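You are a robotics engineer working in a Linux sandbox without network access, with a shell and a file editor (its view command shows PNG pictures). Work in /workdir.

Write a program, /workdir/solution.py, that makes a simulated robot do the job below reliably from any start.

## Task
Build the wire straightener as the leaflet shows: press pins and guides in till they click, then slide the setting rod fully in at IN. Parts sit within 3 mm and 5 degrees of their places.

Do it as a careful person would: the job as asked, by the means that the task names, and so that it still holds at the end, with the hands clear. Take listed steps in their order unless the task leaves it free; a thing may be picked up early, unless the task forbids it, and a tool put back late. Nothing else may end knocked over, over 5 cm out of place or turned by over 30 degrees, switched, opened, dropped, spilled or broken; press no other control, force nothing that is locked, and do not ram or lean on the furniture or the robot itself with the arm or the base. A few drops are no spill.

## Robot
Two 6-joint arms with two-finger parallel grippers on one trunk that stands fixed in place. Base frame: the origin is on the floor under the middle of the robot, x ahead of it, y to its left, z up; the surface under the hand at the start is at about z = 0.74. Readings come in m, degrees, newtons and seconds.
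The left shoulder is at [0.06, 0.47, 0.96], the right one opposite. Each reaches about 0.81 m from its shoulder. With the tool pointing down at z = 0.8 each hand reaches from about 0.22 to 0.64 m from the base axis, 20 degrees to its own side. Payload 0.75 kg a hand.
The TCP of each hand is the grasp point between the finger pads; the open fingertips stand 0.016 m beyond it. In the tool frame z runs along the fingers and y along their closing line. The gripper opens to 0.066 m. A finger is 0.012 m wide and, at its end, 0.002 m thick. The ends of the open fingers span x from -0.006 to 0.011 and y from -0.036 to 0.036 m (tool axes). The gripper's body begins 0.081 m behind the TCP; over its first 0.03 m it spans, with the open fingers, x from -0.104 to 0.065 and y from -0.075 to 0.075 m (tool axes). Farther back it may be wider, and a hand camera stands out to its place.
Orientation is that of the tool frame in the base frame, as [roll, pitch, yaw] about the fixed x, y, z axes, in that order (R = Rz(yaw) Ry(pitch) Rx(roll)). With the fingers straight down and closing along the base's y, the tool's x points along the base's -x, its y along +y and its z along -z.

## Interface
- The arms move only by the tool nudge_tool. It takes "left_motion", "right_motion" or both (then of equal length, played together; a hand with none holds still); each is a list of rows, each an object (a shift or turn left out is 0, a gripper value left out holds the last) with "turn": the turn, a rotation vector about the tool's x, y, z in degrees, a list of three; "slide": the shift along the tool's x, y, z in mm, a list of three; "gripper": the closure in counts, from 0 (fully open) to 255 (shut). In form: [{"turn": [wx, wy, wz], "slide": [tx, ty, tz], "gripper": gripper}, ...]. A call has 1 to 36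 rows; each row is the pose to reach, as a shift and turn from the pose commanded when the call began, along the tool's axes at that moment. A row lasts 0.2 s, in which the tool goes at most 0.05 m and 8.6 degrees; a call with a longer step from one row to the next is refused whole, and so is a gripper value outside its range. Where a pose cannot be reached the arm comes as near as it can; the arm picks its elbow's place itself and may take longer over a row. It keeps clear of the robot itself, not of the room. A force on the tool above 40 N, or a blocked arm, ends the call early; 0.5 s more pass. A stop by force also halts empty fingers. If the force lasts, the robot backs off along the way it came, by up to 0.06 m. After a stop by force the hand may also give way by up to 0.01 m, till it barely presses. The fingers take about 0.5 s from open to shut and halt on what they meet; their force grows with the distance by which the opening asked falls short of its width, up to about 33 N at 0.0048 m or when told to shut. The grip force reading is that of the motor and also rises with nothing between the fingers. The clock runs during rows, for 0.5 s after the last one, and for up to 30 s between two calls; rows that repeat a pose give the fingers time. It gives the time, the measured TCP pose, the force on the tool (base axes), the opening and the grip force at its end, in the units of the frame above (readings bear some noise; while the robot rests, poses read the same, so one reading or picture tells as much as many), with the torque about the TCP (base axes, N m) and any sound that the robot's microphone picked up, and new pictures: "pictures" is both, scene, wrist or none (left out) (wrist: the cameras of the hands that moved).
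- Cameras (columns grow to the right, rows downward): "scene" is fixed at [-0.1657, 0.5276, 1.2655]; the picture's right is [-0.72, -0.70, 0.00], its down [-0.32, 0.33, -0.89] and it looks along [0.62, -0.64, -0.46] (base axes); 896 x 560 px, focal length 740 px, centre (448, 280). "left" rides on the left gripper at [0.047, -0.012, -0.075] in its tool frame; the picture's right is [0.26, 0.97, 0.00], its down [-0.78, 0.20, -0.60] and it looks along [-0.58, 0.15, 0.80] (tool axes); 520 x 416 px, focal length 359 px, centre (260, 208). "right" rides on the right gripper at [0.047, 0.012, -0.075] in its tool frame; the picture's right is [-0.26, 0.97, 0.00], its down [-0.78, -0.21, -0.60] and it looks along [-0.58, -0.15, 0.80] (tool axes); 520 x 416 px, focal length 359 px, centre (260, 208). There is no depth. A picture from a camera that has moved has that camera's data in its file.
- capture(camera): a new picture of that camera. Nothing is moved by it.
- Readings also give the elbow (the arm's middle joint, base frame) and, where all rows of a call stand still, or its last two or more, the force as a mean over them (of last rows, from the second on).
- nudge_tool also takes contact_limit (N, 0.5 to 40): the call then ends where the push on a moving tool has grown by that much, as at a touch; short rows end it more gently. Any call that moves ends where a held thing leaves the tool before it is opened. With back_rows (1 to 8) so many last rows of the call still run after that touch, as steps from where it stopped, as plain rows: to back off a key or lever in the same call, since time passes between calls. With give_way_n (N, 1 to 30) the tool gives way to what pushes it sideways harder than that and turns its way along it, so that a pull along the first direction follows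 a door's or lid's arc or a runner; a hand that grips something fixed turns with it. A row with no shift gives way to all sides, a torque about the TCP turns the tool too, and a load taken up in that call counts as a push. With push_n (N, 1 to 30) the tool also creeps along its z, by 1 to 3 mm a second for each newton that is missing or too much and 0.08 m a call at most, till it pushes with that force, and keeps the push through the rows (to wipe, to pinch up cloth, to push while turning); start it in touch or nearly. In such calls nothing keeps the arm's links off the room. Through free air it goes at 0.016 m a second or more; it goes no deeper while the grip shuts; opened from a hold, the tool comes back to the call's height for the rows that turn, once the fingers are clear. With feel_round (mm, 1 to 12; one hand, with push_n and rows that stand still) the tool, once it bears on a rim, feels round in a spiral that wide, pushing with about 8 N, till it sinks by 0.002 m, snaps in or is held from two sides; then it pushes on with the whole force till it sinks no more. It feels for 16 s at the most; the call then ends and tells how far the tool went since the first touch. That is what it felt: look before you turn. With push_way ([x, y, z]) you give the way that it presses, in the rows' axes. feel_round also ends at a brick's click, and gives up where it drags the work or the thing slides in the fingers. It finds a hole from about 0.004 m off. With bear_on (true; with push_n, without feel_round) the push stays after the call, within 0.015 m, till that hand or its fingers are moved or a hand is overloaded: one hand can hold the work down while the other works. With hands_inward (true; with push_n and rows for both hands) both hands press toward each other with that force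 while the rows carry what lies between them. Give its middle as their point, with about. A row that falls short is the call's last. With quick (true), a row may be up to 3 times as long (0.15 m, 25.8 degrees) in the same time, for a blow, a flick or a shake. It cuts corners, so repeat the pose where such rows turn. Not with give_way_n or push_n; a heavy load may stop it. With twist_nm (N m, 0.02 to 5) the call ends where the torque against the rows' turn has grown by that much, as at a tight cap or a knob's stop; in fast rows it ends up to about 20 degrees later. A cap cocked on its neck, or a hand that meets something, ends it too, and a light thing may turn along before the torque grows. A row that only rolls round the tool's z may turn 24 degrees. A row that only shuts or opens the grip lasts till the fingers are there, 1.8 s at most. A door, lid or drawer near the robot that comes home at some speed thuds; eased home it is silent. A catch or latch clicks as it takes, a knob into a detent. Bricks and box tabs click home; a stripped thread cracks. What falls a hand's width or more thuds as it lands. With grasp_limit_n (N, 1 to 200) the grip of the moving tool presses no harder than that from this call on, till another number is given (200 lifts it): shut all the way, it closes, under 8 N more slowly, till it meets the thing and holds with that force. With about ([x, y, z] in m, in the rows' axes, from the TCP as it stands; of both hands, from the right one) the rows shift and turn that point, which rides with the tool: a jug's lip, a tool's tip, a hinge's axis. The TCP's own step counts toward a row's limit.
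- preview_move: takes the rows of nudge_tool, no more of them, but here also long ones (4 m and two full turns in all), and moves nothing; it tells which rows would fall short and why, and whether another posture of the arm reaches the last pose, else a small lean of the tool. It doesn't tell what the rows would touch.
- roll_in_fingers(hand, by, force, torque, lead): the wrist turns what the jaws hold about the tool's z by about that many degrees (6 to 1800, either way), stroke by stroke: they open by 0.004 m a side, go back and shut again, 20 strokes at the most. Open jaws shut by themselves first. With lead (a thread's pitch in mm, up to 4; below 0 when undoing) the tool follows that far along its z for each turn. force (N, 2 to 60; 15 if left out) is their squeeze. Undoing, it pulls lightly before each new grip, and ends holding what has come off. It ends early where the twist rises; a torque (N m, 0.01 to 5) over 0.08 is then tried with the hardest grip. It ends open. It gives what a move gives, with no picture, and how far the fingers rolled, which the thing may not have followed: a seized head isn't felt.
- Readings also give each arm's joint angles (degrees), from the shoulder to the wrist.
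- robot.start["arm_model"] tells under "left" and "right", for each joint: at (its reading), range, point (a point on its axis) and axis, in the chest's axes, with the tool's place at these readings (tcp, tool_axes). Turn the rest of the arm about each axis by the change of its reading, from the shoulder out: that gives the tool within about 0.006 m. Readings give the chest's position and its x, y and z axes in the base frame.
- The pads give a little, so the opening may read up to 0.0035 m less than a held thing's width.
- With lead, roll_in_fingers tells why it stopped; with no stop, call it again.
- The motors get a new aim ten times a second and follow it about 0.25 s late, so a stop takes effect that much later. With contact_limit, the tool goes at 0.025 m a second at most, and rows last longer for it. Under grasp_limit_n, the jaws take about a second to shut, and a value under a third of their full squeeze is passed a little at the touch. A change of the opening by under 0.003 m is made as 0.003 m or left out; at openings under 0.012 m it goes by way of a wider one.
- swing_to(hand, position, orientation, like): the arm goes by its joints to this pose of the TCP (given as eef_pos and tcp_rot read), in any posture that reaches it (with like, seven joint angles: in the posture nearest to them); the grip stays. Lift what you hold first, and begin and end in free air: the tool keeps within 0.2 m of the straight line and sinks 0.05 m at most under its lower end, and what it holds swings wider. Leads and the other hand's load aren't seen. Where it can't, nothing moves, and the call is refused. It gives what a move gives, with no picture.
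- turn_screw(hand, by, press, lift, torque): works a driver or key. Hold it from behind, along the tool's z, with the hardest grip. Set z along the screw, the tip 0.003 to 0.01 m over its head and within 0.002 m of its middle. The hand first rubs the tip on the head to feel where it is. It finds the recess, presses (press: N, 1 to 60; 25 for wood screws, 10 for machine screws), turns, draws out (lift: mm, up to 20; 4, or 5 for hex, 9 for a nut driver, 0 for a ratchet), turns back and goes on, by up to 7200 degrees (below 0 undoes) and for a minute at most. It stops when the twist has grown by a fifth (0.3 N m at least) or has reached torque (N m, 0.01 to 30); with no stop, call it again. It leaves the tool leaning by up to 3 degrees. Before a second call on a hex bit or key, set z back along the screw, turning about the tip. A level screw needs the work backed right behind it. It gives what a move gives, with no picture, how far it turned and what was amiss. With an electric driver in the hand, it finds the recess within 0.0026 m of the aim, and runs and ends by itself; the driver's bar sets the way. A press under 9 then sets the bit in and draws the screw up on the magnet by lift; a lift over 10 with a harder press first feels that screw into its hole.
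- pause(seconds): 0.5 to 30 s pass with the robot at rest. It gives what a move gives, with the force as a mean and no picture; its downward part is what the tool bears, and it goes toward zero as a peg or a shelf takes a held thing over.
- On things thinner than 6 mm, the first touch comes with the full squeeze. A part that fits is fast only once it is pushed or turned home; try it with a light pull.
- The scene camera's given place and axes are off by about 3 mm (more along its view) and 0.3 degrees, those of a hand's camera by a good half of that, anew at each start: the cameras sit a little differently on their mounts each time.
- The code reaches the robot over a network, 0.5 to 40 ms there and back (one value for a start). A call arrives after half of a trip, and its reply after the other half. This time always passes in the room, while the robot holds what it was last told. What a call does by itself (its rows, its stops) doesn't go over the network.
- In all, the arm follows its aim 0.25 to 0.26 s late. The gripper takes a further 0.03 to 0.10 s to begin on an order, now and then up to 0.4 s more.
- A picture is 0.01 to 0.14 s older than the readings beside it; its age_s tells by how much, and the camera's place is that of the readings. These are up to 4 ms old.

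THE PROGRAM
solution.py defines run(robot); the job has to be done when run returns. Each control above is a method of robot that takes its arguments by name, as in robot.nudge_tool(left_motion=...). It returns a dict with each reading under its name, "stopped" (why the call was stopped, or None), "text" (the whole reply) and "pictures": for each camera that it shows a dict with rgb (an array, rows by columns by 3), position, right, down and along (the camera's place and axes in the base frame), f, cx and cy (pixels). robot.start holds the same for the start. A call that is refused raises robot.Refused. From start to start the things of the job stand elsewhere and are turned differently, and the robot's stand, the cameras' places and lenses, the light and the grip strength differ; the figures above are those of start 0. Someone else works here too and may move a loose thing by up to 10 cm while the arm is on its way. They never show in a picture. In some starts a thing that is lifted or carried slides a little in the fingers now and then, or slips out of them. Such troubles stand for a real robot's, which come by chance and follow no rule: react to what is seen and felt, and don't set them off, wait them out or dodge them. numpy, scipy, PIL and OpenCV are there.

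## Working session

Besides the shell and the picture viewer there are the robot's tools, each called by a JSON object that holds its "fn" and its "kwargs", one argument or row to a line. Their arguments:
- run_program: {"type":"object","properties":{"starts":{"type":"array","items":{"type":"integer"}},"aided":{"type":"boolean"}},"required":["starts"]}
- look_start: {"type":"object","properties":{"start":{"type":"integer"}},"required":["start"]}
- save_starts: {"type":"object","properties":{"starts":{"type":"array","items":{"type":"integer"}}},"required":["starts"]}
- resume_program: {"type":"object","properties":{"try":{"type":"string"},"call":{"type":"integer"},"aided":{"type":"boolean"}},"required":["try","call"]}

Start 0 reads:
time_s: 0.0
left_eef_pos: [0.3628, 0.2071, 1.0032]
left_tcp_rot: [179.3, -0.6, 179.9]
left_ft_force: [0.1, -1.3, -0.5]
left_ft_torque: [0.0, 0.03, 0.01]
left_gripper_width: 0.0659
left_finger_force: 0.1
left_joint angles: [41.0, 9.3, 0.0, 89.0, -0.1, 82.6, 40.8]
left_elbow: [0.1413, 0.4, 1.246]
right_eef_pos: [0.384, -0.1606, 0.986]
right_tcp_rot: [-179.2, -0.7, -179.6]
right_ft_force: [0.0, 0.1, -0.2]
right_ft_torque: [0.05, 0.0, 0.01]
right_gripper_width: 0.0659
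right_finger_force: 0.0
right_joint angles: [43.7, 19.0, 0.0, 78.4, 0.0, 83.7, 43.3]
right_elbow: [0.1709, -0.3639, 1.2238]
chest position: [-0.0001, 0.0, 0.9602]
chest axes: [[1.0, 0.0, 0.0], [0.0, 1.0, 0.0], [0.0, 0.0, 1.0]]
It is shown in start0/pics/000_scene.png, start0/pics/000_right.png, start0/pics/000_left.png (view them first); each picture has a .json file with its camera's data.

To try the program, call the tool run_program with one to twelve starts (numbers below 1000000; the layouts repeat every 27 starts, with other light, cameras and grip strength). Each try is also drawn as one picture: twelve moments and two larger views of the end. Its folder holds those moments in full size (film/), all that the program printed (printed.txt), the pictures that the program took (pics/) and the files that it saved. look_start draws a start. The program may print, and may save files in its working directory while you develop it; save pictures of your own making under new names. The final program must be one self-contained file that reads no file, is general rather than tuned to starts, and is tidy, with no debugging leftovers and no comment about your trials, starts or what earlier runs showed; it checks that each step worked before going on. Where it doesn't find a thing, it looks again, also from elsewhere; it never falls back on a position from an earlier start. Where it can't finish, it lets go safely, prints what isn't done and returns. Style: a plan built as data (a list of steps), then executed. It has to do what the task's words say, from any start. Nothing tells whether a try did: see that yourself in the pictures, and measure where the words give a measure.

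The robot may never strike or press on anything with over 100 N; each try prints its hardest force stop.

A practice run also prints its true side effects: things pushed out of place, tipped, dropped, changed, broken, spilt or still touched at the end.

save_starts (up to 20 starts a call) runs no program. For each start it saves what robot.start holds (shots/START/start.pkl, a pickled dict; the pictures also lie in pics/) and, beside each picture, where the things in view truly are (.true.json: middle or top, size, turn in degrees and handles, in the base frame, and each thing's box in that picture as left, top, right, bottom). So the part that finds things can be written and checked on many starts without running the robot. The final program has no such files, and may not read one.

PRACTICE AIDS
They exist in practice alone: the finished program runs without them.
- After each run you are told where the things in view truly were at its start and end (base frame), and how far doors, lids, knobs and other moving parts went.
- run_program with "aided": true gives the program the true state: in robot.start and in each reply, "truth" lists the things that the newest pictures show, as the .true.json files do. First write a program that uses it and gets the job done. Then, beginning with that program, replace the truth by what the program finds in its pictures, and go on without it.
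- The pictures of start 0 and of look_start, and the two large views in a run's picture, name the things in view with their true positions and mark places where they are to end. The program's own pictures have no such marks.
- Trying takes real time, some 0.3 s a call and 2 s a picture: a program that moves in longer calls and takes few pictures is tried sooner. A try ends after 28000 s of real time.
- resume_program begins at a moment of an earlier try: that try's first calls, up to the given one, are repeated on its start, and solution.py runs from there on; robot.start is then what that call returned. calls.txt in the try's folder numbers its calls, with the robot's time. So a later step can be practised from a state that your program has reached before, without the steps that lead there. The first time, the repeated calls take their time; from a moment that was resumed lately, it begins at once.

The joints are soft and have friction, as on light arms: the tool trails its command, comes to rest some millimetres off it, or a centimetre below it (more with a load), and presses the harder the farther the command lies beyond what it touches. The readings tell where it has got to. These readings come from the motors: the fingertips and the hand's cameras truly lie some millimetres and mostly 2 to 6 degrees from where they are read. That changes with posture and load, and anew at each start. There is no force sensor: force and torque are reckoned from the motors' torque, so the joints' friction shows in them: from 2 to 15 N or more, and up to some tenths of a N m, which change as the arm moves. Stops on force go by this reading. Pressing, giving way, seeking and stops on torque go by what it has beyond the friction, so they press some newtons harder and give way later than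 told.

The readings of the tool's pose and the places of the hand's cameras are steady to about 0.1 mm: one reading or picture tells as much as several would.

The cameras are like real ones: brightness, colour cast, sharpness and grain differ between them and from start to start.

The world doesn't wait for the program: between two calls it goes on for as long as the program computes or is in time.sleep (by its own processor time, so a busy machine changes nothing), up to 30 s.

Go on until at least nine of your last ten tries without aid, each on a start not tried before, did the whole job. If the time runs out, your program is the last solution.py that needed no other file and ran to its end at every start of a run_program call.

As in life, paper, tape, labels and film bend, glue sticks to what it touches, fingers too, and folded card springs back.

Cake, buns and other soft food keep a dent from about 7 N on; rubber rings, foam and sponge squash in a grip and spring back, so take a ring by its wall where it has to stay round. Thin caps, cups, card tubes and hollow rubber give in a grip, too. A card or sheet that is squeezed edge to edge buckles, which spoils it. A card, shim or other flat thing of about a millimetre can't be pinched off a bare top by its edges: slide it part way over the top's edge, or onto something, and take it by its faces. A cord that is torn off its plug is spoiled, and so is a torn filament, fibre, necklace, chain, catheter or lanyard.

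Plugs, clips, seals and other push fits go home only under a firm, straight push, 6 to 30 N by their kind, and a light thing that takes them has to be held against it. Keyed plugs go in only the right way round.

```bash
cd /workdir; ls -laR . | head -60; cat start0/pics/*.json; nproc; free -g; python3 -c "import numpy, scipy, cv2, PIL; print(numpy.__version__, scipy.__version__, cv2.__version__, PIL.__version__)"; pip list 2>/dev/null
```

```text
.:
total 16
drwxr-xr-x  4 agent agent 4096 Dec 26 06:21 .
drwxr-xr-x 22 root  root  4096 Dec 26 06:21 ..
drwxr-xr-x  2 agent agent 4096 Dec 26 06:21 pics
drwxr-xr-x  3 agent agent 4096 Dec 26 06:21 start0

./pics:
total 8
drwxr-xr-x 2 agent agent 4096 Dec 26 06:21 .
drwxr-xr-x 4 agent agent 4096 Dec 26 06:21 ..

./start0:
total 12
drwxr-xr-x 3 agent agent 4096 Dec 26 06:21 .
drwxr-xr-x 4 agent agent 4096 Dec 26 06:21 ..
drwxr-xr-x 2 agent agent 4096 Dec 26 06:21 pics

./start0/pics:
total 1344
drwxr-xr-x 2 agent agent   4096 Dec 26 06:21 .
drwxr-xr-x 3 agent agent   4096 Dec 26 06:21 ..
-rw-r--r-- 1 agent agent    194 Jan  1  1970 000_left.json
-rw-r--r-- 1 agent agent 284027 Jan  1  1970 000_left.png
-rw-r--r-- 1 agent agent    199 Jan  1  1970 000_right.json
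-rw-r--r-- 1 agent agent 304304 Jan  1  1970 000_right.png
-rw-r--r-- 1 agent agent    198 Jan  1  1970 000_scene.json
-rw-r--r-- 1 agent agent 759012 Jan  1  1970 000_scene.png
{"position": [0.316, 0.1951, 1.0799], "right": [-0.253, 0.9674, 0.0125], "down": [0.7825, 0.197, 0.5907], "along": [0.569, 0.1593, -0.8068], "f": 358.8, "cx": 260.0, "cy": 208.0, "age_s": 0.101}{"position": [0.3383, -0.1479, 1.0622], "right": [0.2495, 0.9682, -0.0175], "down": [0.7842, -0.1915, 0.5903], "along": [0.5682, -0.161, -0.807], "f": 358.8, "cx": 260.0, "cy": 208.0, "age_s": 0.106}{"position": [-0.1657, 0.5276, 1.2655], "right": [-0.7162, -0.6979, 0.0], "down": [-0.3191, 0.3275, -0.8893], "along": [0.6206, -0.637, -0.4573], "f": 739.6, "cx": 448.0, "cy": 280.0, "age_s": 0.08}2
               total        used        free      shared  buff/cache   available
Mem:               3           0           3           0           0           3
Swap:              0           0           0
2.3.5 1.16.1 4.12.0 12.3.0
```

View /workdir/start0/pics/000_scene.png

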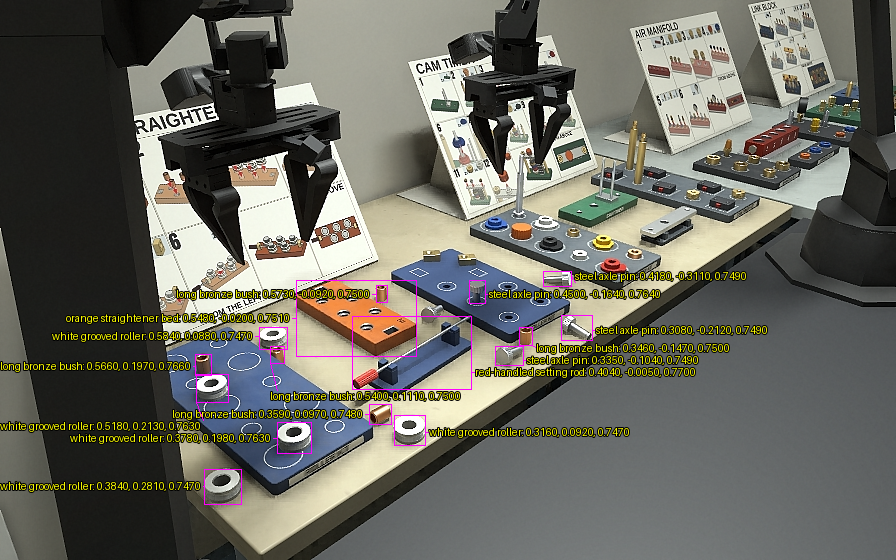

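View /workdir/start0/pics/000_left.png

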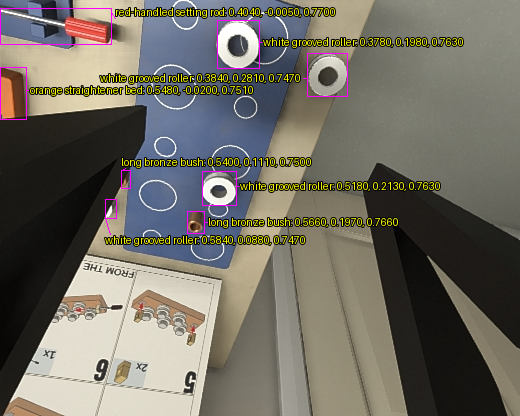

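View /workdir/start0/pics/000_right.png

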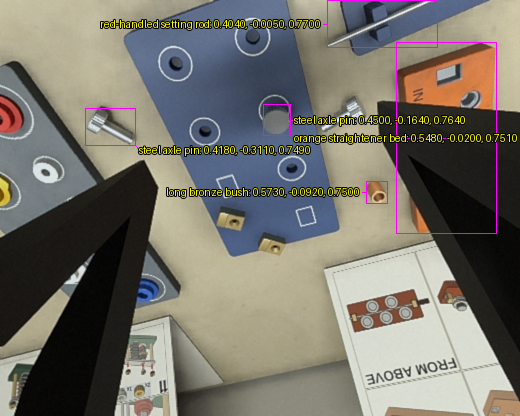

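{"fn": "save_starts", "kwargs": {
  "starts": [0,1,2,3,4,5,6,7,8,9,10,11,12,13,14,15,16,17,18,19]
}}

```text
shots/0: start.pkl, pics/000_scene.true.json, pics/000_right.true.json, pics/000_left.true.json
shots/1: start.pkl, pics/000_scene.true.json, pics/000_right.true.json, pics/000_left.true.json
shots/2: start.pkl, pics/000_scene.true.json, pics/000_right.true.json, pics/000_left.true.json
shots/3: start.pkl, pics/000_scene.true.json, pics/000_right.true.json, pics/000_left.true.json
shots/4: start.pkl, pics/000_scene.true.json, pics/000_right.true.json, pics/000_left.true.json
shots/5: start.pkl, pics/000_scene.true.json, pics/000_right.true.json, pics/000_left.true.json
shots/6: start.pkl, pics/000_scene.true.json, pics/000_right.true.json, pics/000_left.true.json
shots/7: start.pkl, pics/000_scene.true.json, pics/000_right.true.json, pics/000_left.true.json
shots/8: start.pkl, pics/000_scene.true.json, pics/000_right.true.json, pics/000_left.true.json
shots/9: start.pkl, pics/000_scene.true.json, pics/000_right.true.json, pics/000_left.true.json
shots/10: start.pkl, pics/000_scene.true.json, pics/000_right.true.json, pics/000_left.true.json
shots/11: start.pkl, pics/000_scene.true.json, pics/000_right.true.json, pics/000_left.true.json
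shots/12: start.pkl, pics/000_scene.true.json, pics/000_right.true.json, pics/000_left.true.json
shots/13: start.pkl, pics/000_scene.true.json, pics/000_right.true.json, pics/000_left.true.json
shots/14: start.pkl, pics/000_scene.true.json, pics/000_right.true.json, pics/000_left.true.json
shots/15: start.pkl, pics/000_scene.true.json, pics/000_right.true.json, pics/000_left.true.json
shots/16: start.pkl, pics/000_scene.true.json, pics/000_right.true.json, pics/000_left.true.json
shots/17: start.pkl, pics/000_scene.true.json, pics/000_right.true.json, pics/000_left.true.json
shots/18: start.pkl, pics/000_scene.true.json, pics/000_right.true.json, pics/000_left.true.json
shots/19: start.pkl, pics/000_scene.true.json, pics/000_right.true.json, pics/000_left.true.json
```

{"fn": "save_starts", "kwargs": {
  "starts": [20,21,22,23,24,25,26,27,28,54]
}}

```text
shots/20: start.pkl, pics/000_scene.true.json, pics/000_right.true.json, pics/000_left.true.json
shots/21: start.pkl, pics/000_scene.true.json, pics/000_right.true.json, pics/000_left.true.json
shots/22: start.pkl, pics/000_scene.true.json, pics/000_right.true.json, pics/000_left.true.json
shots/23: start.pkl, pics/000_scene.true.json, pics/000_right.true.json, pics/000_left.true.json
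shots/24: start.pkl, pics/000_scene.true.json, pics/000_right.true.json, pics/000_left.true.json
shots/25: start.pkl, pics/000_scene.true.json, pics/000_right.true.json, pics/000_left.true.json
shots/26: start.pkl, pics/000_scene.true.json, pics/000_right.true.json, pics/000_left.true.json
shots/27: start.pkl, pics/000_scene.true.json, pics/000_right.true.json, pics/000_left.true.json
shots/28: start.pkl, pics/000_scene.true.json, pics/000_right.true.json, pics/000_left.true.json
shots/54: start.pkl, pics/000_scene.true.json, pics/000_right.true.json, pics/000_left.true.json
```

```bash
cd /workdir; ls shots/0 shots/0/pics; cat shots/0/pics/000_scene.true.json; echo; python3 -c "
import pickle,pprint
d=pickle.load(open('shots/0/start.pkl','rb'))
for k,v in d.items():
    if k=='pictures':
        for c,p in v.items(): print(c,{a:(b if a!='rgb' else b.shape) for a,b in p.items()})
    else: print(k,':',v)
"
```

```text
shots/0:
pics
start.pkl

shots/0/pics:
000_left.json
000_left.png
000_left.true.json
000_right.json
000_right.png
000_right.true.json
000_scene.json
000_scene.png
000_scene.true.json
{"time_s": 0.0, "things": [{"name": "orange straightener bed", "centre": [0.548, -0.02, 0.751], "size": [0.18, 0.072, 0.022], "yaw": -1.0, "tilt": 0, "foot_top_z": [0.74, 0.762], "box": [296, 280, 416, 356]}, {"name": "long bronze bush", "centre": [0.346, -0.147, 0.75], "size": [0.016, 0.016, 0.02], "yaw": 4.0, "tilt": 0, "foot_top_z": [0.74, 0.76], "box": [519, 327, 532, 345]}, {"name": "white grooved roller", "centre": [0.316, 0.092, 0.747], "size": [0.034, 0.034, 0.015], "yaw": -154.0, "tilt": 0, "foot_top_z": [0.74, 0.755], "box": [394, 415, 425, 445]}, {"name": "long bronze bush", "centre": [0.566, 0.197, 0.766], "size": [0.016, 0.016, 0.02], "yaw": -163.0, "tilt": 0, "foot_top_z":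 [0.756, 0.776], "box": [195, 354, 211, 375]}, {"name": "white grooved roller", "centre": [0.384, 0.281, 0.747], "size": [0.034, 0.034, 0.015], "yaw": -119.0, "tilt": 0, "foot_top_z": [0.74, 0.755], "box": [204, 469, 241, 504]}, {"name": "long bronze bush", "centre": [0.54, 0.111, 0.75], "size": [0.016, 0.016, 0.02], "yaw": -98.0, "tilt": 0, "foot_top_z": [0.74, 0.76], "box": [270, 346, 284, 363]}, {"name": "white grooved roller", "centre": [0.378, 0.198, 0.763], "size": [0.034, 0.034, 0.015], "yaw": 83.0, "tilt": 0, "foot_top_z": [0.756, 0.771], "box": [277, 422, 311, 453]}, {"name": "long bronze bush", "centre": [0.359, 0.097, 0.748], "size": [0.016, 0.016, 0.02], "yaw": -2.0, "tilt": 90, "foot_top_z": [0.739, 0.757], "box": [369, 404, 391, 424]}, {"name": "white grooved roller", "centre": [0.584, 0.088, 0.747], "size": [0.034, 0.034, 0.015], "yaw": 86.0, "tilt": 0, "foot_top_z": [0.74, 0.755], "box": [259, 327, 287, 349]}, {"name": "long bronze bush", "centre": [0.573, -0.092, 0.75], "size": [0.016, 0.016, 0.02], "yaw": 128.0, "tilt": 0, "foot_top_z": [0.74, 0.76], "box": [376, 285, 387, 302]}, {"name": "white grooved roller", "centre": [0.518, 0.213, 0.763], "size": [0.034, 0.034, 0.015], "yaw": -71.0, "tilt": 0, "foot_top_z": [0.756, 0.771], "box": [196, 374, 228, 402]}, {"name": "red-handled setting rod", "centre": [0.404, -0.005, 0.77], "size": [0.013, 0.013, 0.208], "yaw": -177.0, "tilt": 90, "foot_top_z": [0.762, 0.778], "box": [352, 316, 471, 389]}, {"name": "steel axle pin", "centre": [0.335, -0.104, 0.749], "size": [0.022, 0.022, 0.04], "yaw": -87.0, "tilt": 79, "foot_top_z": [0.734, 0.763], "box": [495, 346, 523, 365]}, {"name": "steel axle pin", "centre": [0.308, -0.212, 0.749], "size": [0.022, 0.022, 0.04], "yaw": -178.0, "tilt": 79, "foot_top_z": [0.734,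 0.763], "box": [561, 315, 592, 340]}, {"name": "steel axle pin", "centre": [0.45, -0.164, 0.764], "size": [0.022, 0.022, 0.04], "yaw": 50.0, "tilt": 0, "foot_top_z": [0.744, 0.784], "box": [469, 280, 485, 303]}, {"name": "steel axle pin", "centre": [0.418, -0.311, 0.749], "size": [0.022, 0.022, 0.04], "yaw": 28.0, "tilt": 79, "foot_top_z": [0.734, 0.763], "box": [543, 271, 571, 286]}]}
stopped : None
text : time_s: 0.0
left_eef_pos: [0.3628, 0.2071, 1.0032]
left_tcp_rot: [179.3, -0.6, 179.9]
left_ft_force: [0.1, -1.3, -0.5]
left_ft_torque: [0.0, 0.03, 0.01]
left_gripper_width: 0.0659
left_finger_force: 0.1
left_joint angles: [41.0, 9.3, 0.0, 89.0, -0.1, 82.6, 40.8]
left_elbow: [0.1413, 0.4, 1.246]
right_eef_pos: [0.384, -0.1606, 0.986]
right_tcp_rot: [-179.2, -0.7, -179.6]
right_ft_force: [0.0, 0.1, -0.2]
right_ft_torque: [0.05, 0.0, 0.01]
right_gripper_width: 0.0659
right_finger_force: 0.0
right_joint angles: [43.7, 19.0, 0.0, 78.4, 0.0, 83.7, 43.3]
right_elbow: [0.1709, -0.3639, 1.2238]
chest position: [-0.0001, 0.0, 0.9602]
chest axes: [[1.0, 0.0, 0.0], [0.0, 1.0, 0.0], [0.0, 0.0, 1.0]]
time_s : 0.0
left_eef_pos : [0.3628, 0.2071, 1.0032]
left_tcp_rot : [179.3, -0.6, 179.9]
left_ft_force : [0.1, -1.3, -0.5]
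left_ft_torque : [0.0, 0.03, 0.01]
left_gripper_width : 0.0659
left_finger_force : 0.1
left_joint angles : [41.0, 9.3, 0.0, 89.0, -0.1, 82.6, 40.8]
left_elbow : [0.1413, 0.4, 1.246]
right_eef_pos : [0.384, -0.1606, 0.986]
right_tcp_rot : [-179.2, -0.7, -179.6]
right_ft_force : [0.0, 0.1, -0.2]
right_ft_torque : [0.05, 0.0, 0.01]
right_gripper_width : 0.0659
right_finger_force : 0.0
right_joint angles : [43.7, 19.0, 0.0, 78.4, 0.0, 83.7, 43.3]
right_elbow : [0.1709, -0.3639, 1.2238]
chest position : [-0.0001, 0.0, 0.9602]
chest axes : [[1.0, 0.0, 0.0], [0.0, 1.0, 0.0], [0.0, 0.0, 1.0]]
scene {'position': array([-0.1657,  0.5276,  1.2655]), 'right': array([-0.7162, -0.6979,  0.    ]), 'down': array([-0.3191,  0.3275, -0.8893]), 'along': array([ 0.6206, -0.637 , -0.4573]), 'f': 739.6, 'cx': 448.0, 'cy': 280.0, 'age_s': 0.08, 'rgb': (560, 896, 3)}
right {'position': array([ 0.3383, -0.1479,  1.0622]), 'right': array([ 0.2495,  0.9682, -0.0175]), 'down': array([ 0.7842, -0.1915,  0.5903]), 'along': array([ 0.5682, -0.161 , -0.807 ]), 'f': 358.8, 'cx': 260.0, 'cy': 208.0, 'age_s': 0.106, 'rgb': (416, 520, 3)}
left {'position': array([0.316 , 0.1951, 1.0799]), 'right': array([-0.253 ,  0.9674,  0.0125]), 'down': array([0.7825, 0.197 , 0.5907]), 'along': array([ 0.569 ,  0.1593, -0.8068]), 'f': 358.8, 'cx': 260.0, 'cy': 208.0, 'age_s': 0.101, 'rgb': (416, 520, 3)}
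arm_model : {'left': {'at': [41.02, 9.31, 0.0, 89.05, -0.07, 82.6, 40.84], 'range': [[-175.0, 175.0], [-104.0, 70.0], [0.0, 0.0], [2.0, 178.0], [-175.0, 175.0], [-105.0, 126.0], [-175.0, 175.0]], 'point': [[0.06, 0.47, -0.0481], [0.06, 0.47, 0.0], [0.06, 0.47, 0.0], [0.141, 0.3996, 0.2864], [0.2902, 0.2697, 0.2573], [0.3649, 0.2048, 0.2428], [0.3637, 0.206, 0.1381]], 'axis': [[0.0, 0.0, -1.0], [0.6564, 0.7545, 0.0], [0.0, 0.0, 0.0], [0.6564, 0.7545, 0.0], [-0.7464, 0.6494, 0.1454], [0.6565, 0.7543, 0.0013], [0.0118, -0.0119, 0.9999]], 'slides': [False, False, False, False, False, False, False], 'tcp': [0.3626, 0.2071, 0.0431], 'tool_axes': [[-0.9999, 0.0025, 0.011], [0.0026, 0.9999, 0.0119], [-0.011, 0.0119, -0.9999]]}, 'right': {'at': [43.69, 19.0, 0.0, 78.38, -0.03, 83.7, 43.27], 'range': [[-175.0, 175.0], [-104.0, 70.0], [0.0, 0.0], [2.0, 178.0], [-175.0, 175.0], [-105.0, 126.0], [-175.0, 175.0]], 'point': [[0.06, -0.47, -0.048], [0.06, -0.47, 0.0], [0.06, -0.47, 0.0], [0.1713, -0.3636, 0.2643], [0.3148, -0.2266, 0.2386], [0.3865, -0.1581, 0.2257], [0.3851, -0.1596, 0.121]], 'axis': [[0.0, 0.0, 1.0], [-0.6907, 0.7231, 0.0], [0.0, 0.0, 0.0], [-0.6907, 0.7231, 0.0], [0.7171, 0.685, -0.1285], [-0.6908, 0.7231, -0.0006], [-0.0133, -0.0135, -0.9998]], 'slides': [False, False, False, False, False, False, False], 'tcp': [0.3839, -0.1608, 0.026], 'tool_axes': [[-0.9999, -0.0065, 0.0126], [-0.0067, 0.9999, -0.0134], [-0.0125, -0.0135, -0.9998]]}}
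```

View /workdir/shots/0/pics/000_scene.png

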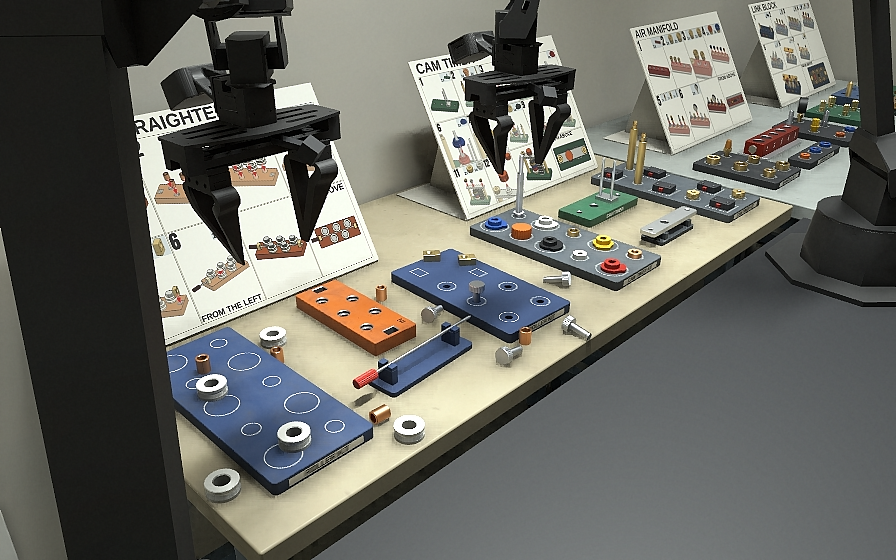

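```bash
cd /workdir; mkdir -p dbg; python3 -c "
from PIL import Image
import numpy as np
for k in range(3):
    W=Image.new('RGB',(3*620,3*380))
    for i in range(9):
        s=k*9+i
        im=Image.open(f'shots/{s}/pics/000_scene.png').crop((100,160,720,540))
        W.paste(im,((i%3)*620,(i//3)*380))
    W.save(f'dbg/m{k}.png')
"
python3 -c "
import json,glob
for s in range(27):
    T={}
    for c in ['scene','left','right']:
        for t in json.load(open(f'shots/{s}/pics/000_{c}.true.json'))['things']:
            T[(t['name'],tuple(t['centre']))]=t
    print('---',s)
    by={}
    for (n,c),t in sorted(T.items()):
        by.setdefault(n,[]).append('(%d,%d,%d|%d,%d)'%(c[0]*1000,c[1]*1000,c[2]*1000,t['yaw'],t['tilt']))
    for n,v in by.items(): print(n.split()[-1],' '.join(v))
"
```

```text
--- 0
bush (346,-147,750|4,0) (359,97,748|-2,90) (540,111,750|-98,0) (566,197,766|-163,0) (573,-92,750|128,0)
bed (548,-20,751|-1,0)
rod (404,-5,770|-177,90)
pin (308,-212,749|-178,79) (335,-104,749|-87,79) (418,-311,749|28,79) (450,-164,764|50,0)
roller (316,92,747|-154,0) (378,198,763|83,0) (384,281,747|-119,0) (518,213,763|-71,0) (584,88,747|86,0)
--- 1
bush (441,172,766|-2,0) (451,35,750|-160,0) (610,186,766|142,0) (640,47,750|39,0) (694,186,750|-155,0)
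bed (543,-54,751|-172,0)
rod (396,-50,770|-180,90)
pin (309,-208,749|-78,79) (409,-327,749|175,79) (444,-212,764|53,0) (591,-340,749|58,79)
roller (308,171,747|12,0) (335,-17,747|-115,0) (537,233,747|99,0) (544,79,763|-100,0) (639,105,763|-115,0)
--- 2
bush (281,32,750|-20,0) (281,235,750|-69,0) (338,232,750|32,0) (403,-129,750|-2,0) (608,48,750|-91,0)
bed (490,-55,751|-90,0)
rod (351,-52,770|178,90)
pin (283,-154,749|64,79) (317,-344,749|98,79) (382,-353,749|-43,79) (394,-212,764|53,0)
roller (273,183,755|68,30) (337,166,763|159,0) (482,162,763|-165,0) (565,29,747|-91,0) (569,220,747|-98,0)
--- 3
bush (393,319,750|-38,0) (462,-13,750|-38,0) (655,229,750|-137,0) (657,153,750|47,0)
bed (540,45,751|-90,0)
rod (408,40,770|-180,90)
pin (335,-88,749|-81,79) (337,-256,749|166,79) (413,-246,749|121,79) (444,-112,764|53,0) (506,-112,764|-120,0)
roller (366,199,763|172,0) (467,258,763|-122,0) (531,331,747|130,0) (561,174,763|35,0) (622,93,747|93,0)
--- 4
bush (380,115,766|171,0) (473,22,750|17,0) (533,119,766|61,0) (584,-220,766|97,0) (642,232,750|123,0)
bed (551,-79,751|26,0)
rod (394,-58,770|178,90)
pin (327,-288,749|-92,79) (370,-377,749|-48,79) (436,-341,749|171,79) (444,-212,764|53,0)
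roller (340,62,757|-72,40) (519,210,757|-171,42) (529,51,747|120,0) (585,72,763|-10,0) (590,198,763|40,0)
--- 5
bush (298,62,750|-152,0) (391,106,766|156,0) (454,-87,750|-155,0) (528,91,766|170,0) (535,11,750|92,0)
bed (580,-117,751|-102,0)
rod (394,-107,770|180,90)
pin (338,-269,749|77,79) (430,-413,749|-5,79) (444,-328,764|-75,0) (444,-262,764|53,0)
roller (309,122,747|-11,0) (349,0,747|-70,0) (458,115,763|-21,0) (468,-198,747|-104,0) (630,162,755|16,33)
--- 6
bush (349,330,750|-172,0) (412,329,750|-137,0) (428,142,750|-141,0) (481,105,750|-25,0) (542,330,748|9,90)
bed (540,45,751|-90,0)
rod (394,43,770|180,90)
pin (317,-11,749|28,79) (336,-140,749|-83,79) (471,-200,764|-85,0) (483,-135,764|43,0)
roller (503,181,763|115,0) (560,244,763|-8,0) (630,120,747|105,0) (634,206,763|-149,0) (634,326,747|19,0)
--- 7
bush (319,211,750|47,0) (482,223,750|76,0) (492,298,766|-10,0) (592,272,748|8,90) (697,404,750|-107,0)
bed (552,145,751|-89,0)
rod (382,163,770|174,90)
pin (323,23,749|18,79) (384,-137,749|0,79) (444,-12,764|53,0) (568,-150,749|173,79)
roller (298,422,757|-133,90) (450,63,747|98,0) (617,448,747|69,0) (627,389,757|-88,90) (642,167,747|131,0)
--- 8
bush (417,-18,750|155,0) (438,292,750|135,0) (510,-122,750|-38,0) (609,47,750|-165,0) (653,229,750|-29,0)
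bed (522,8,751|107,0)
rod (344,-7,770|180,90)
pin (272,-129,749|-97,79) (307,-297,749|-171,79) (384,-290,749|95,79) (387,-121,749|-170,79)
roller (278,82,747|70,0) (386,269,757|0,90) (404,54,747|23,0) (474,158,763|-59,0) (552,245,763|-111,0)
--- 9
bush (318,-42,750|-128,0) (469,147,766|156,0) (511,-120,750|-12,0) (535,283,750|180,0) (634,-63,750|172,0)
bed (540,-5,751|-90,0)
rod (394,-7,770|180,90)
pin (322,-176,749|92,79) (404,-303,749|46,79) (444,-228,764|-75,0) (463,-120,749|-10,79)
roller (332,92,747|-176,0) (339,281,747|104,0) (343,193,763|18,0) (617,102,747|92,0) (634,281,747|75,0)
--- 10
bush (472,60,750|-101,0) (506,283,766|16,0) (555,332,750|-96,0) (574,282,766|96,0) (617,242,766|-159,0)
bed (587,48,751|-117,0)
rod (391,41,770|-180,90)
pin (329,-64,749|86,79) (408,-229,764|-176,0) (464,-29,749|-158,79) (469,-217,764|-64,0)
roller (312,96,747|4,0) (319,20,747|97,0) (343,195,763|93,0) (473,116,747|-11,0) (635,323,747|-114,0)
--- 11
bush (336,37,750|172,0) (376,136,766|48,0) (474,153,766|90,0) (475,4,750|-74,0) (648,55,750|-148,0)
bed (547,-40,751|-96,0)
rod (394,-49,770|176,90)
pin (396,-209,764|158,0) (417,-358,749|-9,79) (458,-210,764|52,0) (489,-357,749|179,79)
roller (317,245,747|-126,0) (436,208,763|-136,0) (522,228,747|-59,0) (588,186,763|55,0) (691,196,747|-118,0)
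--- 12
bush (327,245,750|-175,0) (353,171,766|74,0) (450,148,748|-180,90) (459,338,750|131,0) (472,15,750|-8,0)
bed (540,45,751|-90,0)
rod (387,36,770|173,90)
pin (321,-80,749|-50,79) (336,-166,749|130,79) (461,-23,749|-1,79) (483,-207,764|-82,0)
roller (370,324,747|47,0) (550,237,763|-72,0) (607,332,747|-106,0) (614,55,747|-18,0) (618,190,763|20,0)
--- 13
bush (266,108,750|157,0) (271,289,750|-106,0) (283,-81,750|144,0) (376,84,750|82,0) (452,208,766|25,0)
bed (496,-1,751|-85,0)
rod (344,-7,770|-180,90)
pin (311,-302,749|-122,79) (332,-162,764|158,0) (394,-162,764|53,0) (450,-310,749|-5,79)
roller (271,28,747|-131,0) (320,270,747|-167,0) (554,162,763|-10,0) (565,268,757|-1,90) (619,238,747|-173,0)
--- 14
bush (440,-90,750|-2,0) (470,272,750|60,0) (546,175,766|6,0) (639,-52,750|-37,0) (648,142,750|66,0)
bed (566,-1,751|-89,0)
rod (363,-8,770|179,90)
pin (313,-138,749|-57,79) (339,-253,749|96,79) (433,-302,749|-10,79) (444,-162,764|53,0)
roller (324,164,755|-1,30) (456,122,763|58,0) (463,32,747|-145,0) (550,125,763|-3,0) (669,274,747|-132,0)
--- 15
bush (476,-113,750|4,0) (503,-170,748|0,90) (600,-142,750|88,0) (617,-36,750|101,0) (682,217,750|136,0)
bed (540,-55,751|-90,0)
rod (394,-57,770|180,90)
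pin (381,-362,749|16,79) (382,-212,764|158,0) (464,-153,749|9,79) (542,-324,749|-173,79)
roller (310,222,747|167,0) (312,28,747|-136,0) (427,228,747|130,0) (509,224,747|135,0) (591,157,763|76,0)
--- 16
bush (304,-11,750|35,0) (319,136,750|-112,0) (351,95,748|-172,90) (554,204,766|0,0) (671,284,750|178,0)
bed (542,-9,751|-62,0)
rod (394,-7,770|180,90)
pin (338,-188,749|-72,79) (414,-297,749|-56,79) (444,-228,764|-75,0) (444,-105,749|143,79)
roller (354,236,763|42,0) (429,275,747|-23,0) (430,152,763|-144,0) (546,266,755|-87,31) (651,164,757|11,41)
--- 17
bush (305,234,750|-7,0) (452,432,750|-87,0) (553,424,748|-179,90) (560,333,766|66,0) (565,234,750|57,0)
bed (486,145,751|86,0)
rod (370,143,770|-179,90)
pin (322,-4,749|143,79) (363,-165,749|-34,79) (436,-157,749|-59,79) (444,-12,764|53,0)
roller (341,425,747|-47,0) (467,283,763|-143,0) (607,350,763|99,0) (642,161,747|-67,0) (668,394,747|89,0)
--- 18
bush (255,-26,750|151,0) (279,-123,750|-126,0) (298,-12,750|90,0) (506,277,750|-54,0) (530,-147,766|100,0)
bed (458,14,751|-89,0)
rod (344,-7,770|180,90)
pin (290,-180,749|88,79) (332,-162,764|158,0) (394,-162,764|53,0) (398,-313,749|-67,79)
roller (285,119,757|22,42) (350,280,747|154,0) (446,214,763|171,0) (552,87,747|41,0) (569,247,763|-99,0)
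--- 19
bush (302,128,750|-61,0) (330,338,750|170,0) (363,268,766|-139,0) (376,318,750|-122,0) (505,253,766|-162,0)
bed (539,63,751|168,0)
rod (394,43,770|180,90)
pin (325,-49,749|-12,79) (365,-245,749|-1,79) (444,-178,764|-75,0) (444,-112,764|53,0)
roller (311,70,747|46,0) (419,194,763|3,0) (528,178,763|150,0) (540,313,756|-174,36) (659,330,747|157,0)
--- 20
bush (369,8,766|-34,0) (382,-27,766|3,0) (454,13,766|164,0) (530,-39,750|74,0) (652,-87,750|-130,0)
bed (540,-155,751|-90,0)
rod (387,-157,770|-174,90)
pin (329,-225,749|-88,79) (395,-448,749|-119,79) (444,-312,764|53,0) (586,-445,749|79,79)
roller (381,69,763|-79,0) (414,129,747|-131,0) (500,127,747|3,0) (523,53,763|117,0) (604,97,763|7,0)
--- 21
bush (294,24,750|68,0) (395,-16,750|-27,0) (445,98,748|-86,90) (473,207,766|35,0) (531,258,766|168,0)
bed (498,-6,751|-82,0)
rod (344,-7,770|-180,90)
pin (309,-286,749|11,79) (332,-162,764|158,0) (394,-228,764|-75,0) (394,-162,764|53,0)
roller (272,-95,747|31,0) (309,201,763|87,0) (358,292,747|-44,0) (477,289,747|65,0) (580,92,747|-179,0)
--- 22
bush (349,90,750|83,0) (383,-136,766|-130,0) (432,141,766|98,0) (630,37,750|149,0) (641,286,750|24,0)
bed (560,4,751|-87,0)
rod (394,-7,770|180,90)
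pin (319,-178,749|17,79) (338,-298,749|119,79) (444,-162,764|53,0) (523,-318,749|-146,79)
roller (391,266,755|112,31) (468,65,747|-119,0) (483,182,763|91,0) (552,267,755|41,30) (647,-120,747|162,0)
--- 23
bush (300,-117,750|161,0) (306,153,750|-71,0) (400,224,750|162,0) (540,185,766|79,0) (657,140,750|7,0)
bed (540,-55,751|-90,0)
rod (408,-61,770|178,90)
pin (337,-293,749|171,79) (346,-155,749|87,79) (468,-160,749|-124,79) (479,-310,764|-78,0)
roller (308,49,747|-19,0) (318,200,747|55,0) (431,168,763|86,0) (571,230,747|15,0) (688,221,747|90,0)
--- 24
bush (325,236,750|-157,0) (455,-3,750|-149,0) (481,-98,750|-138,0) (481,184,766|-119,0) (504,269,748|179,90)
bed (579,-13,751|-95,0)
rod (394,-7,770|-180,90)
pin (326,-92,749|-33,79) (382,-228,764|173,0) (444,-162,764|53,0) (452,-301,749|-167,79)
roller (324,55,747|-52,0) (341,138,763|142,0) (390,205,763|163,0) (432,281,747|-39,0) (619,154,763|172,0)
--- 25
bush (314,97,750|81,0) (466,165,766|-164,0) (499,-114,750|2,0) (630,-47,750|68,0) (685,311,750|-125,0)
bed (551,39,751|-80,0)
rod (394,43,770|180,90)
pin (320,-60,749|119,79) (328,-190,749|-99,79) (467,-221,764|-82,0) (475,-156,764|46,0)
roller (311,319,747|-69,0) (342,242,757|121,40) (348,151,755|-120,33) (436,227,763|-28,0) (652,112,747|3,0)
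--- 26
bush (400,-53,750|106,0) (505,201,766|-173,0) (512,287,766|82,0) (546,268,766|179,0)
bed (477,57,751|-79,0)
rod (343,44,770|-176,90)
pin (306,-260,749|135,79) (332,-112,764|158,0) (394,-112,764|53,0) (432,-222,749|0,79) (456,-112,764|-120,0)
roller (276,33,747|87,0) (316,256,763|-152,0) (361,322,747|-76,0) (447,205,763|-16,0) (448,331,747|142,0)
```

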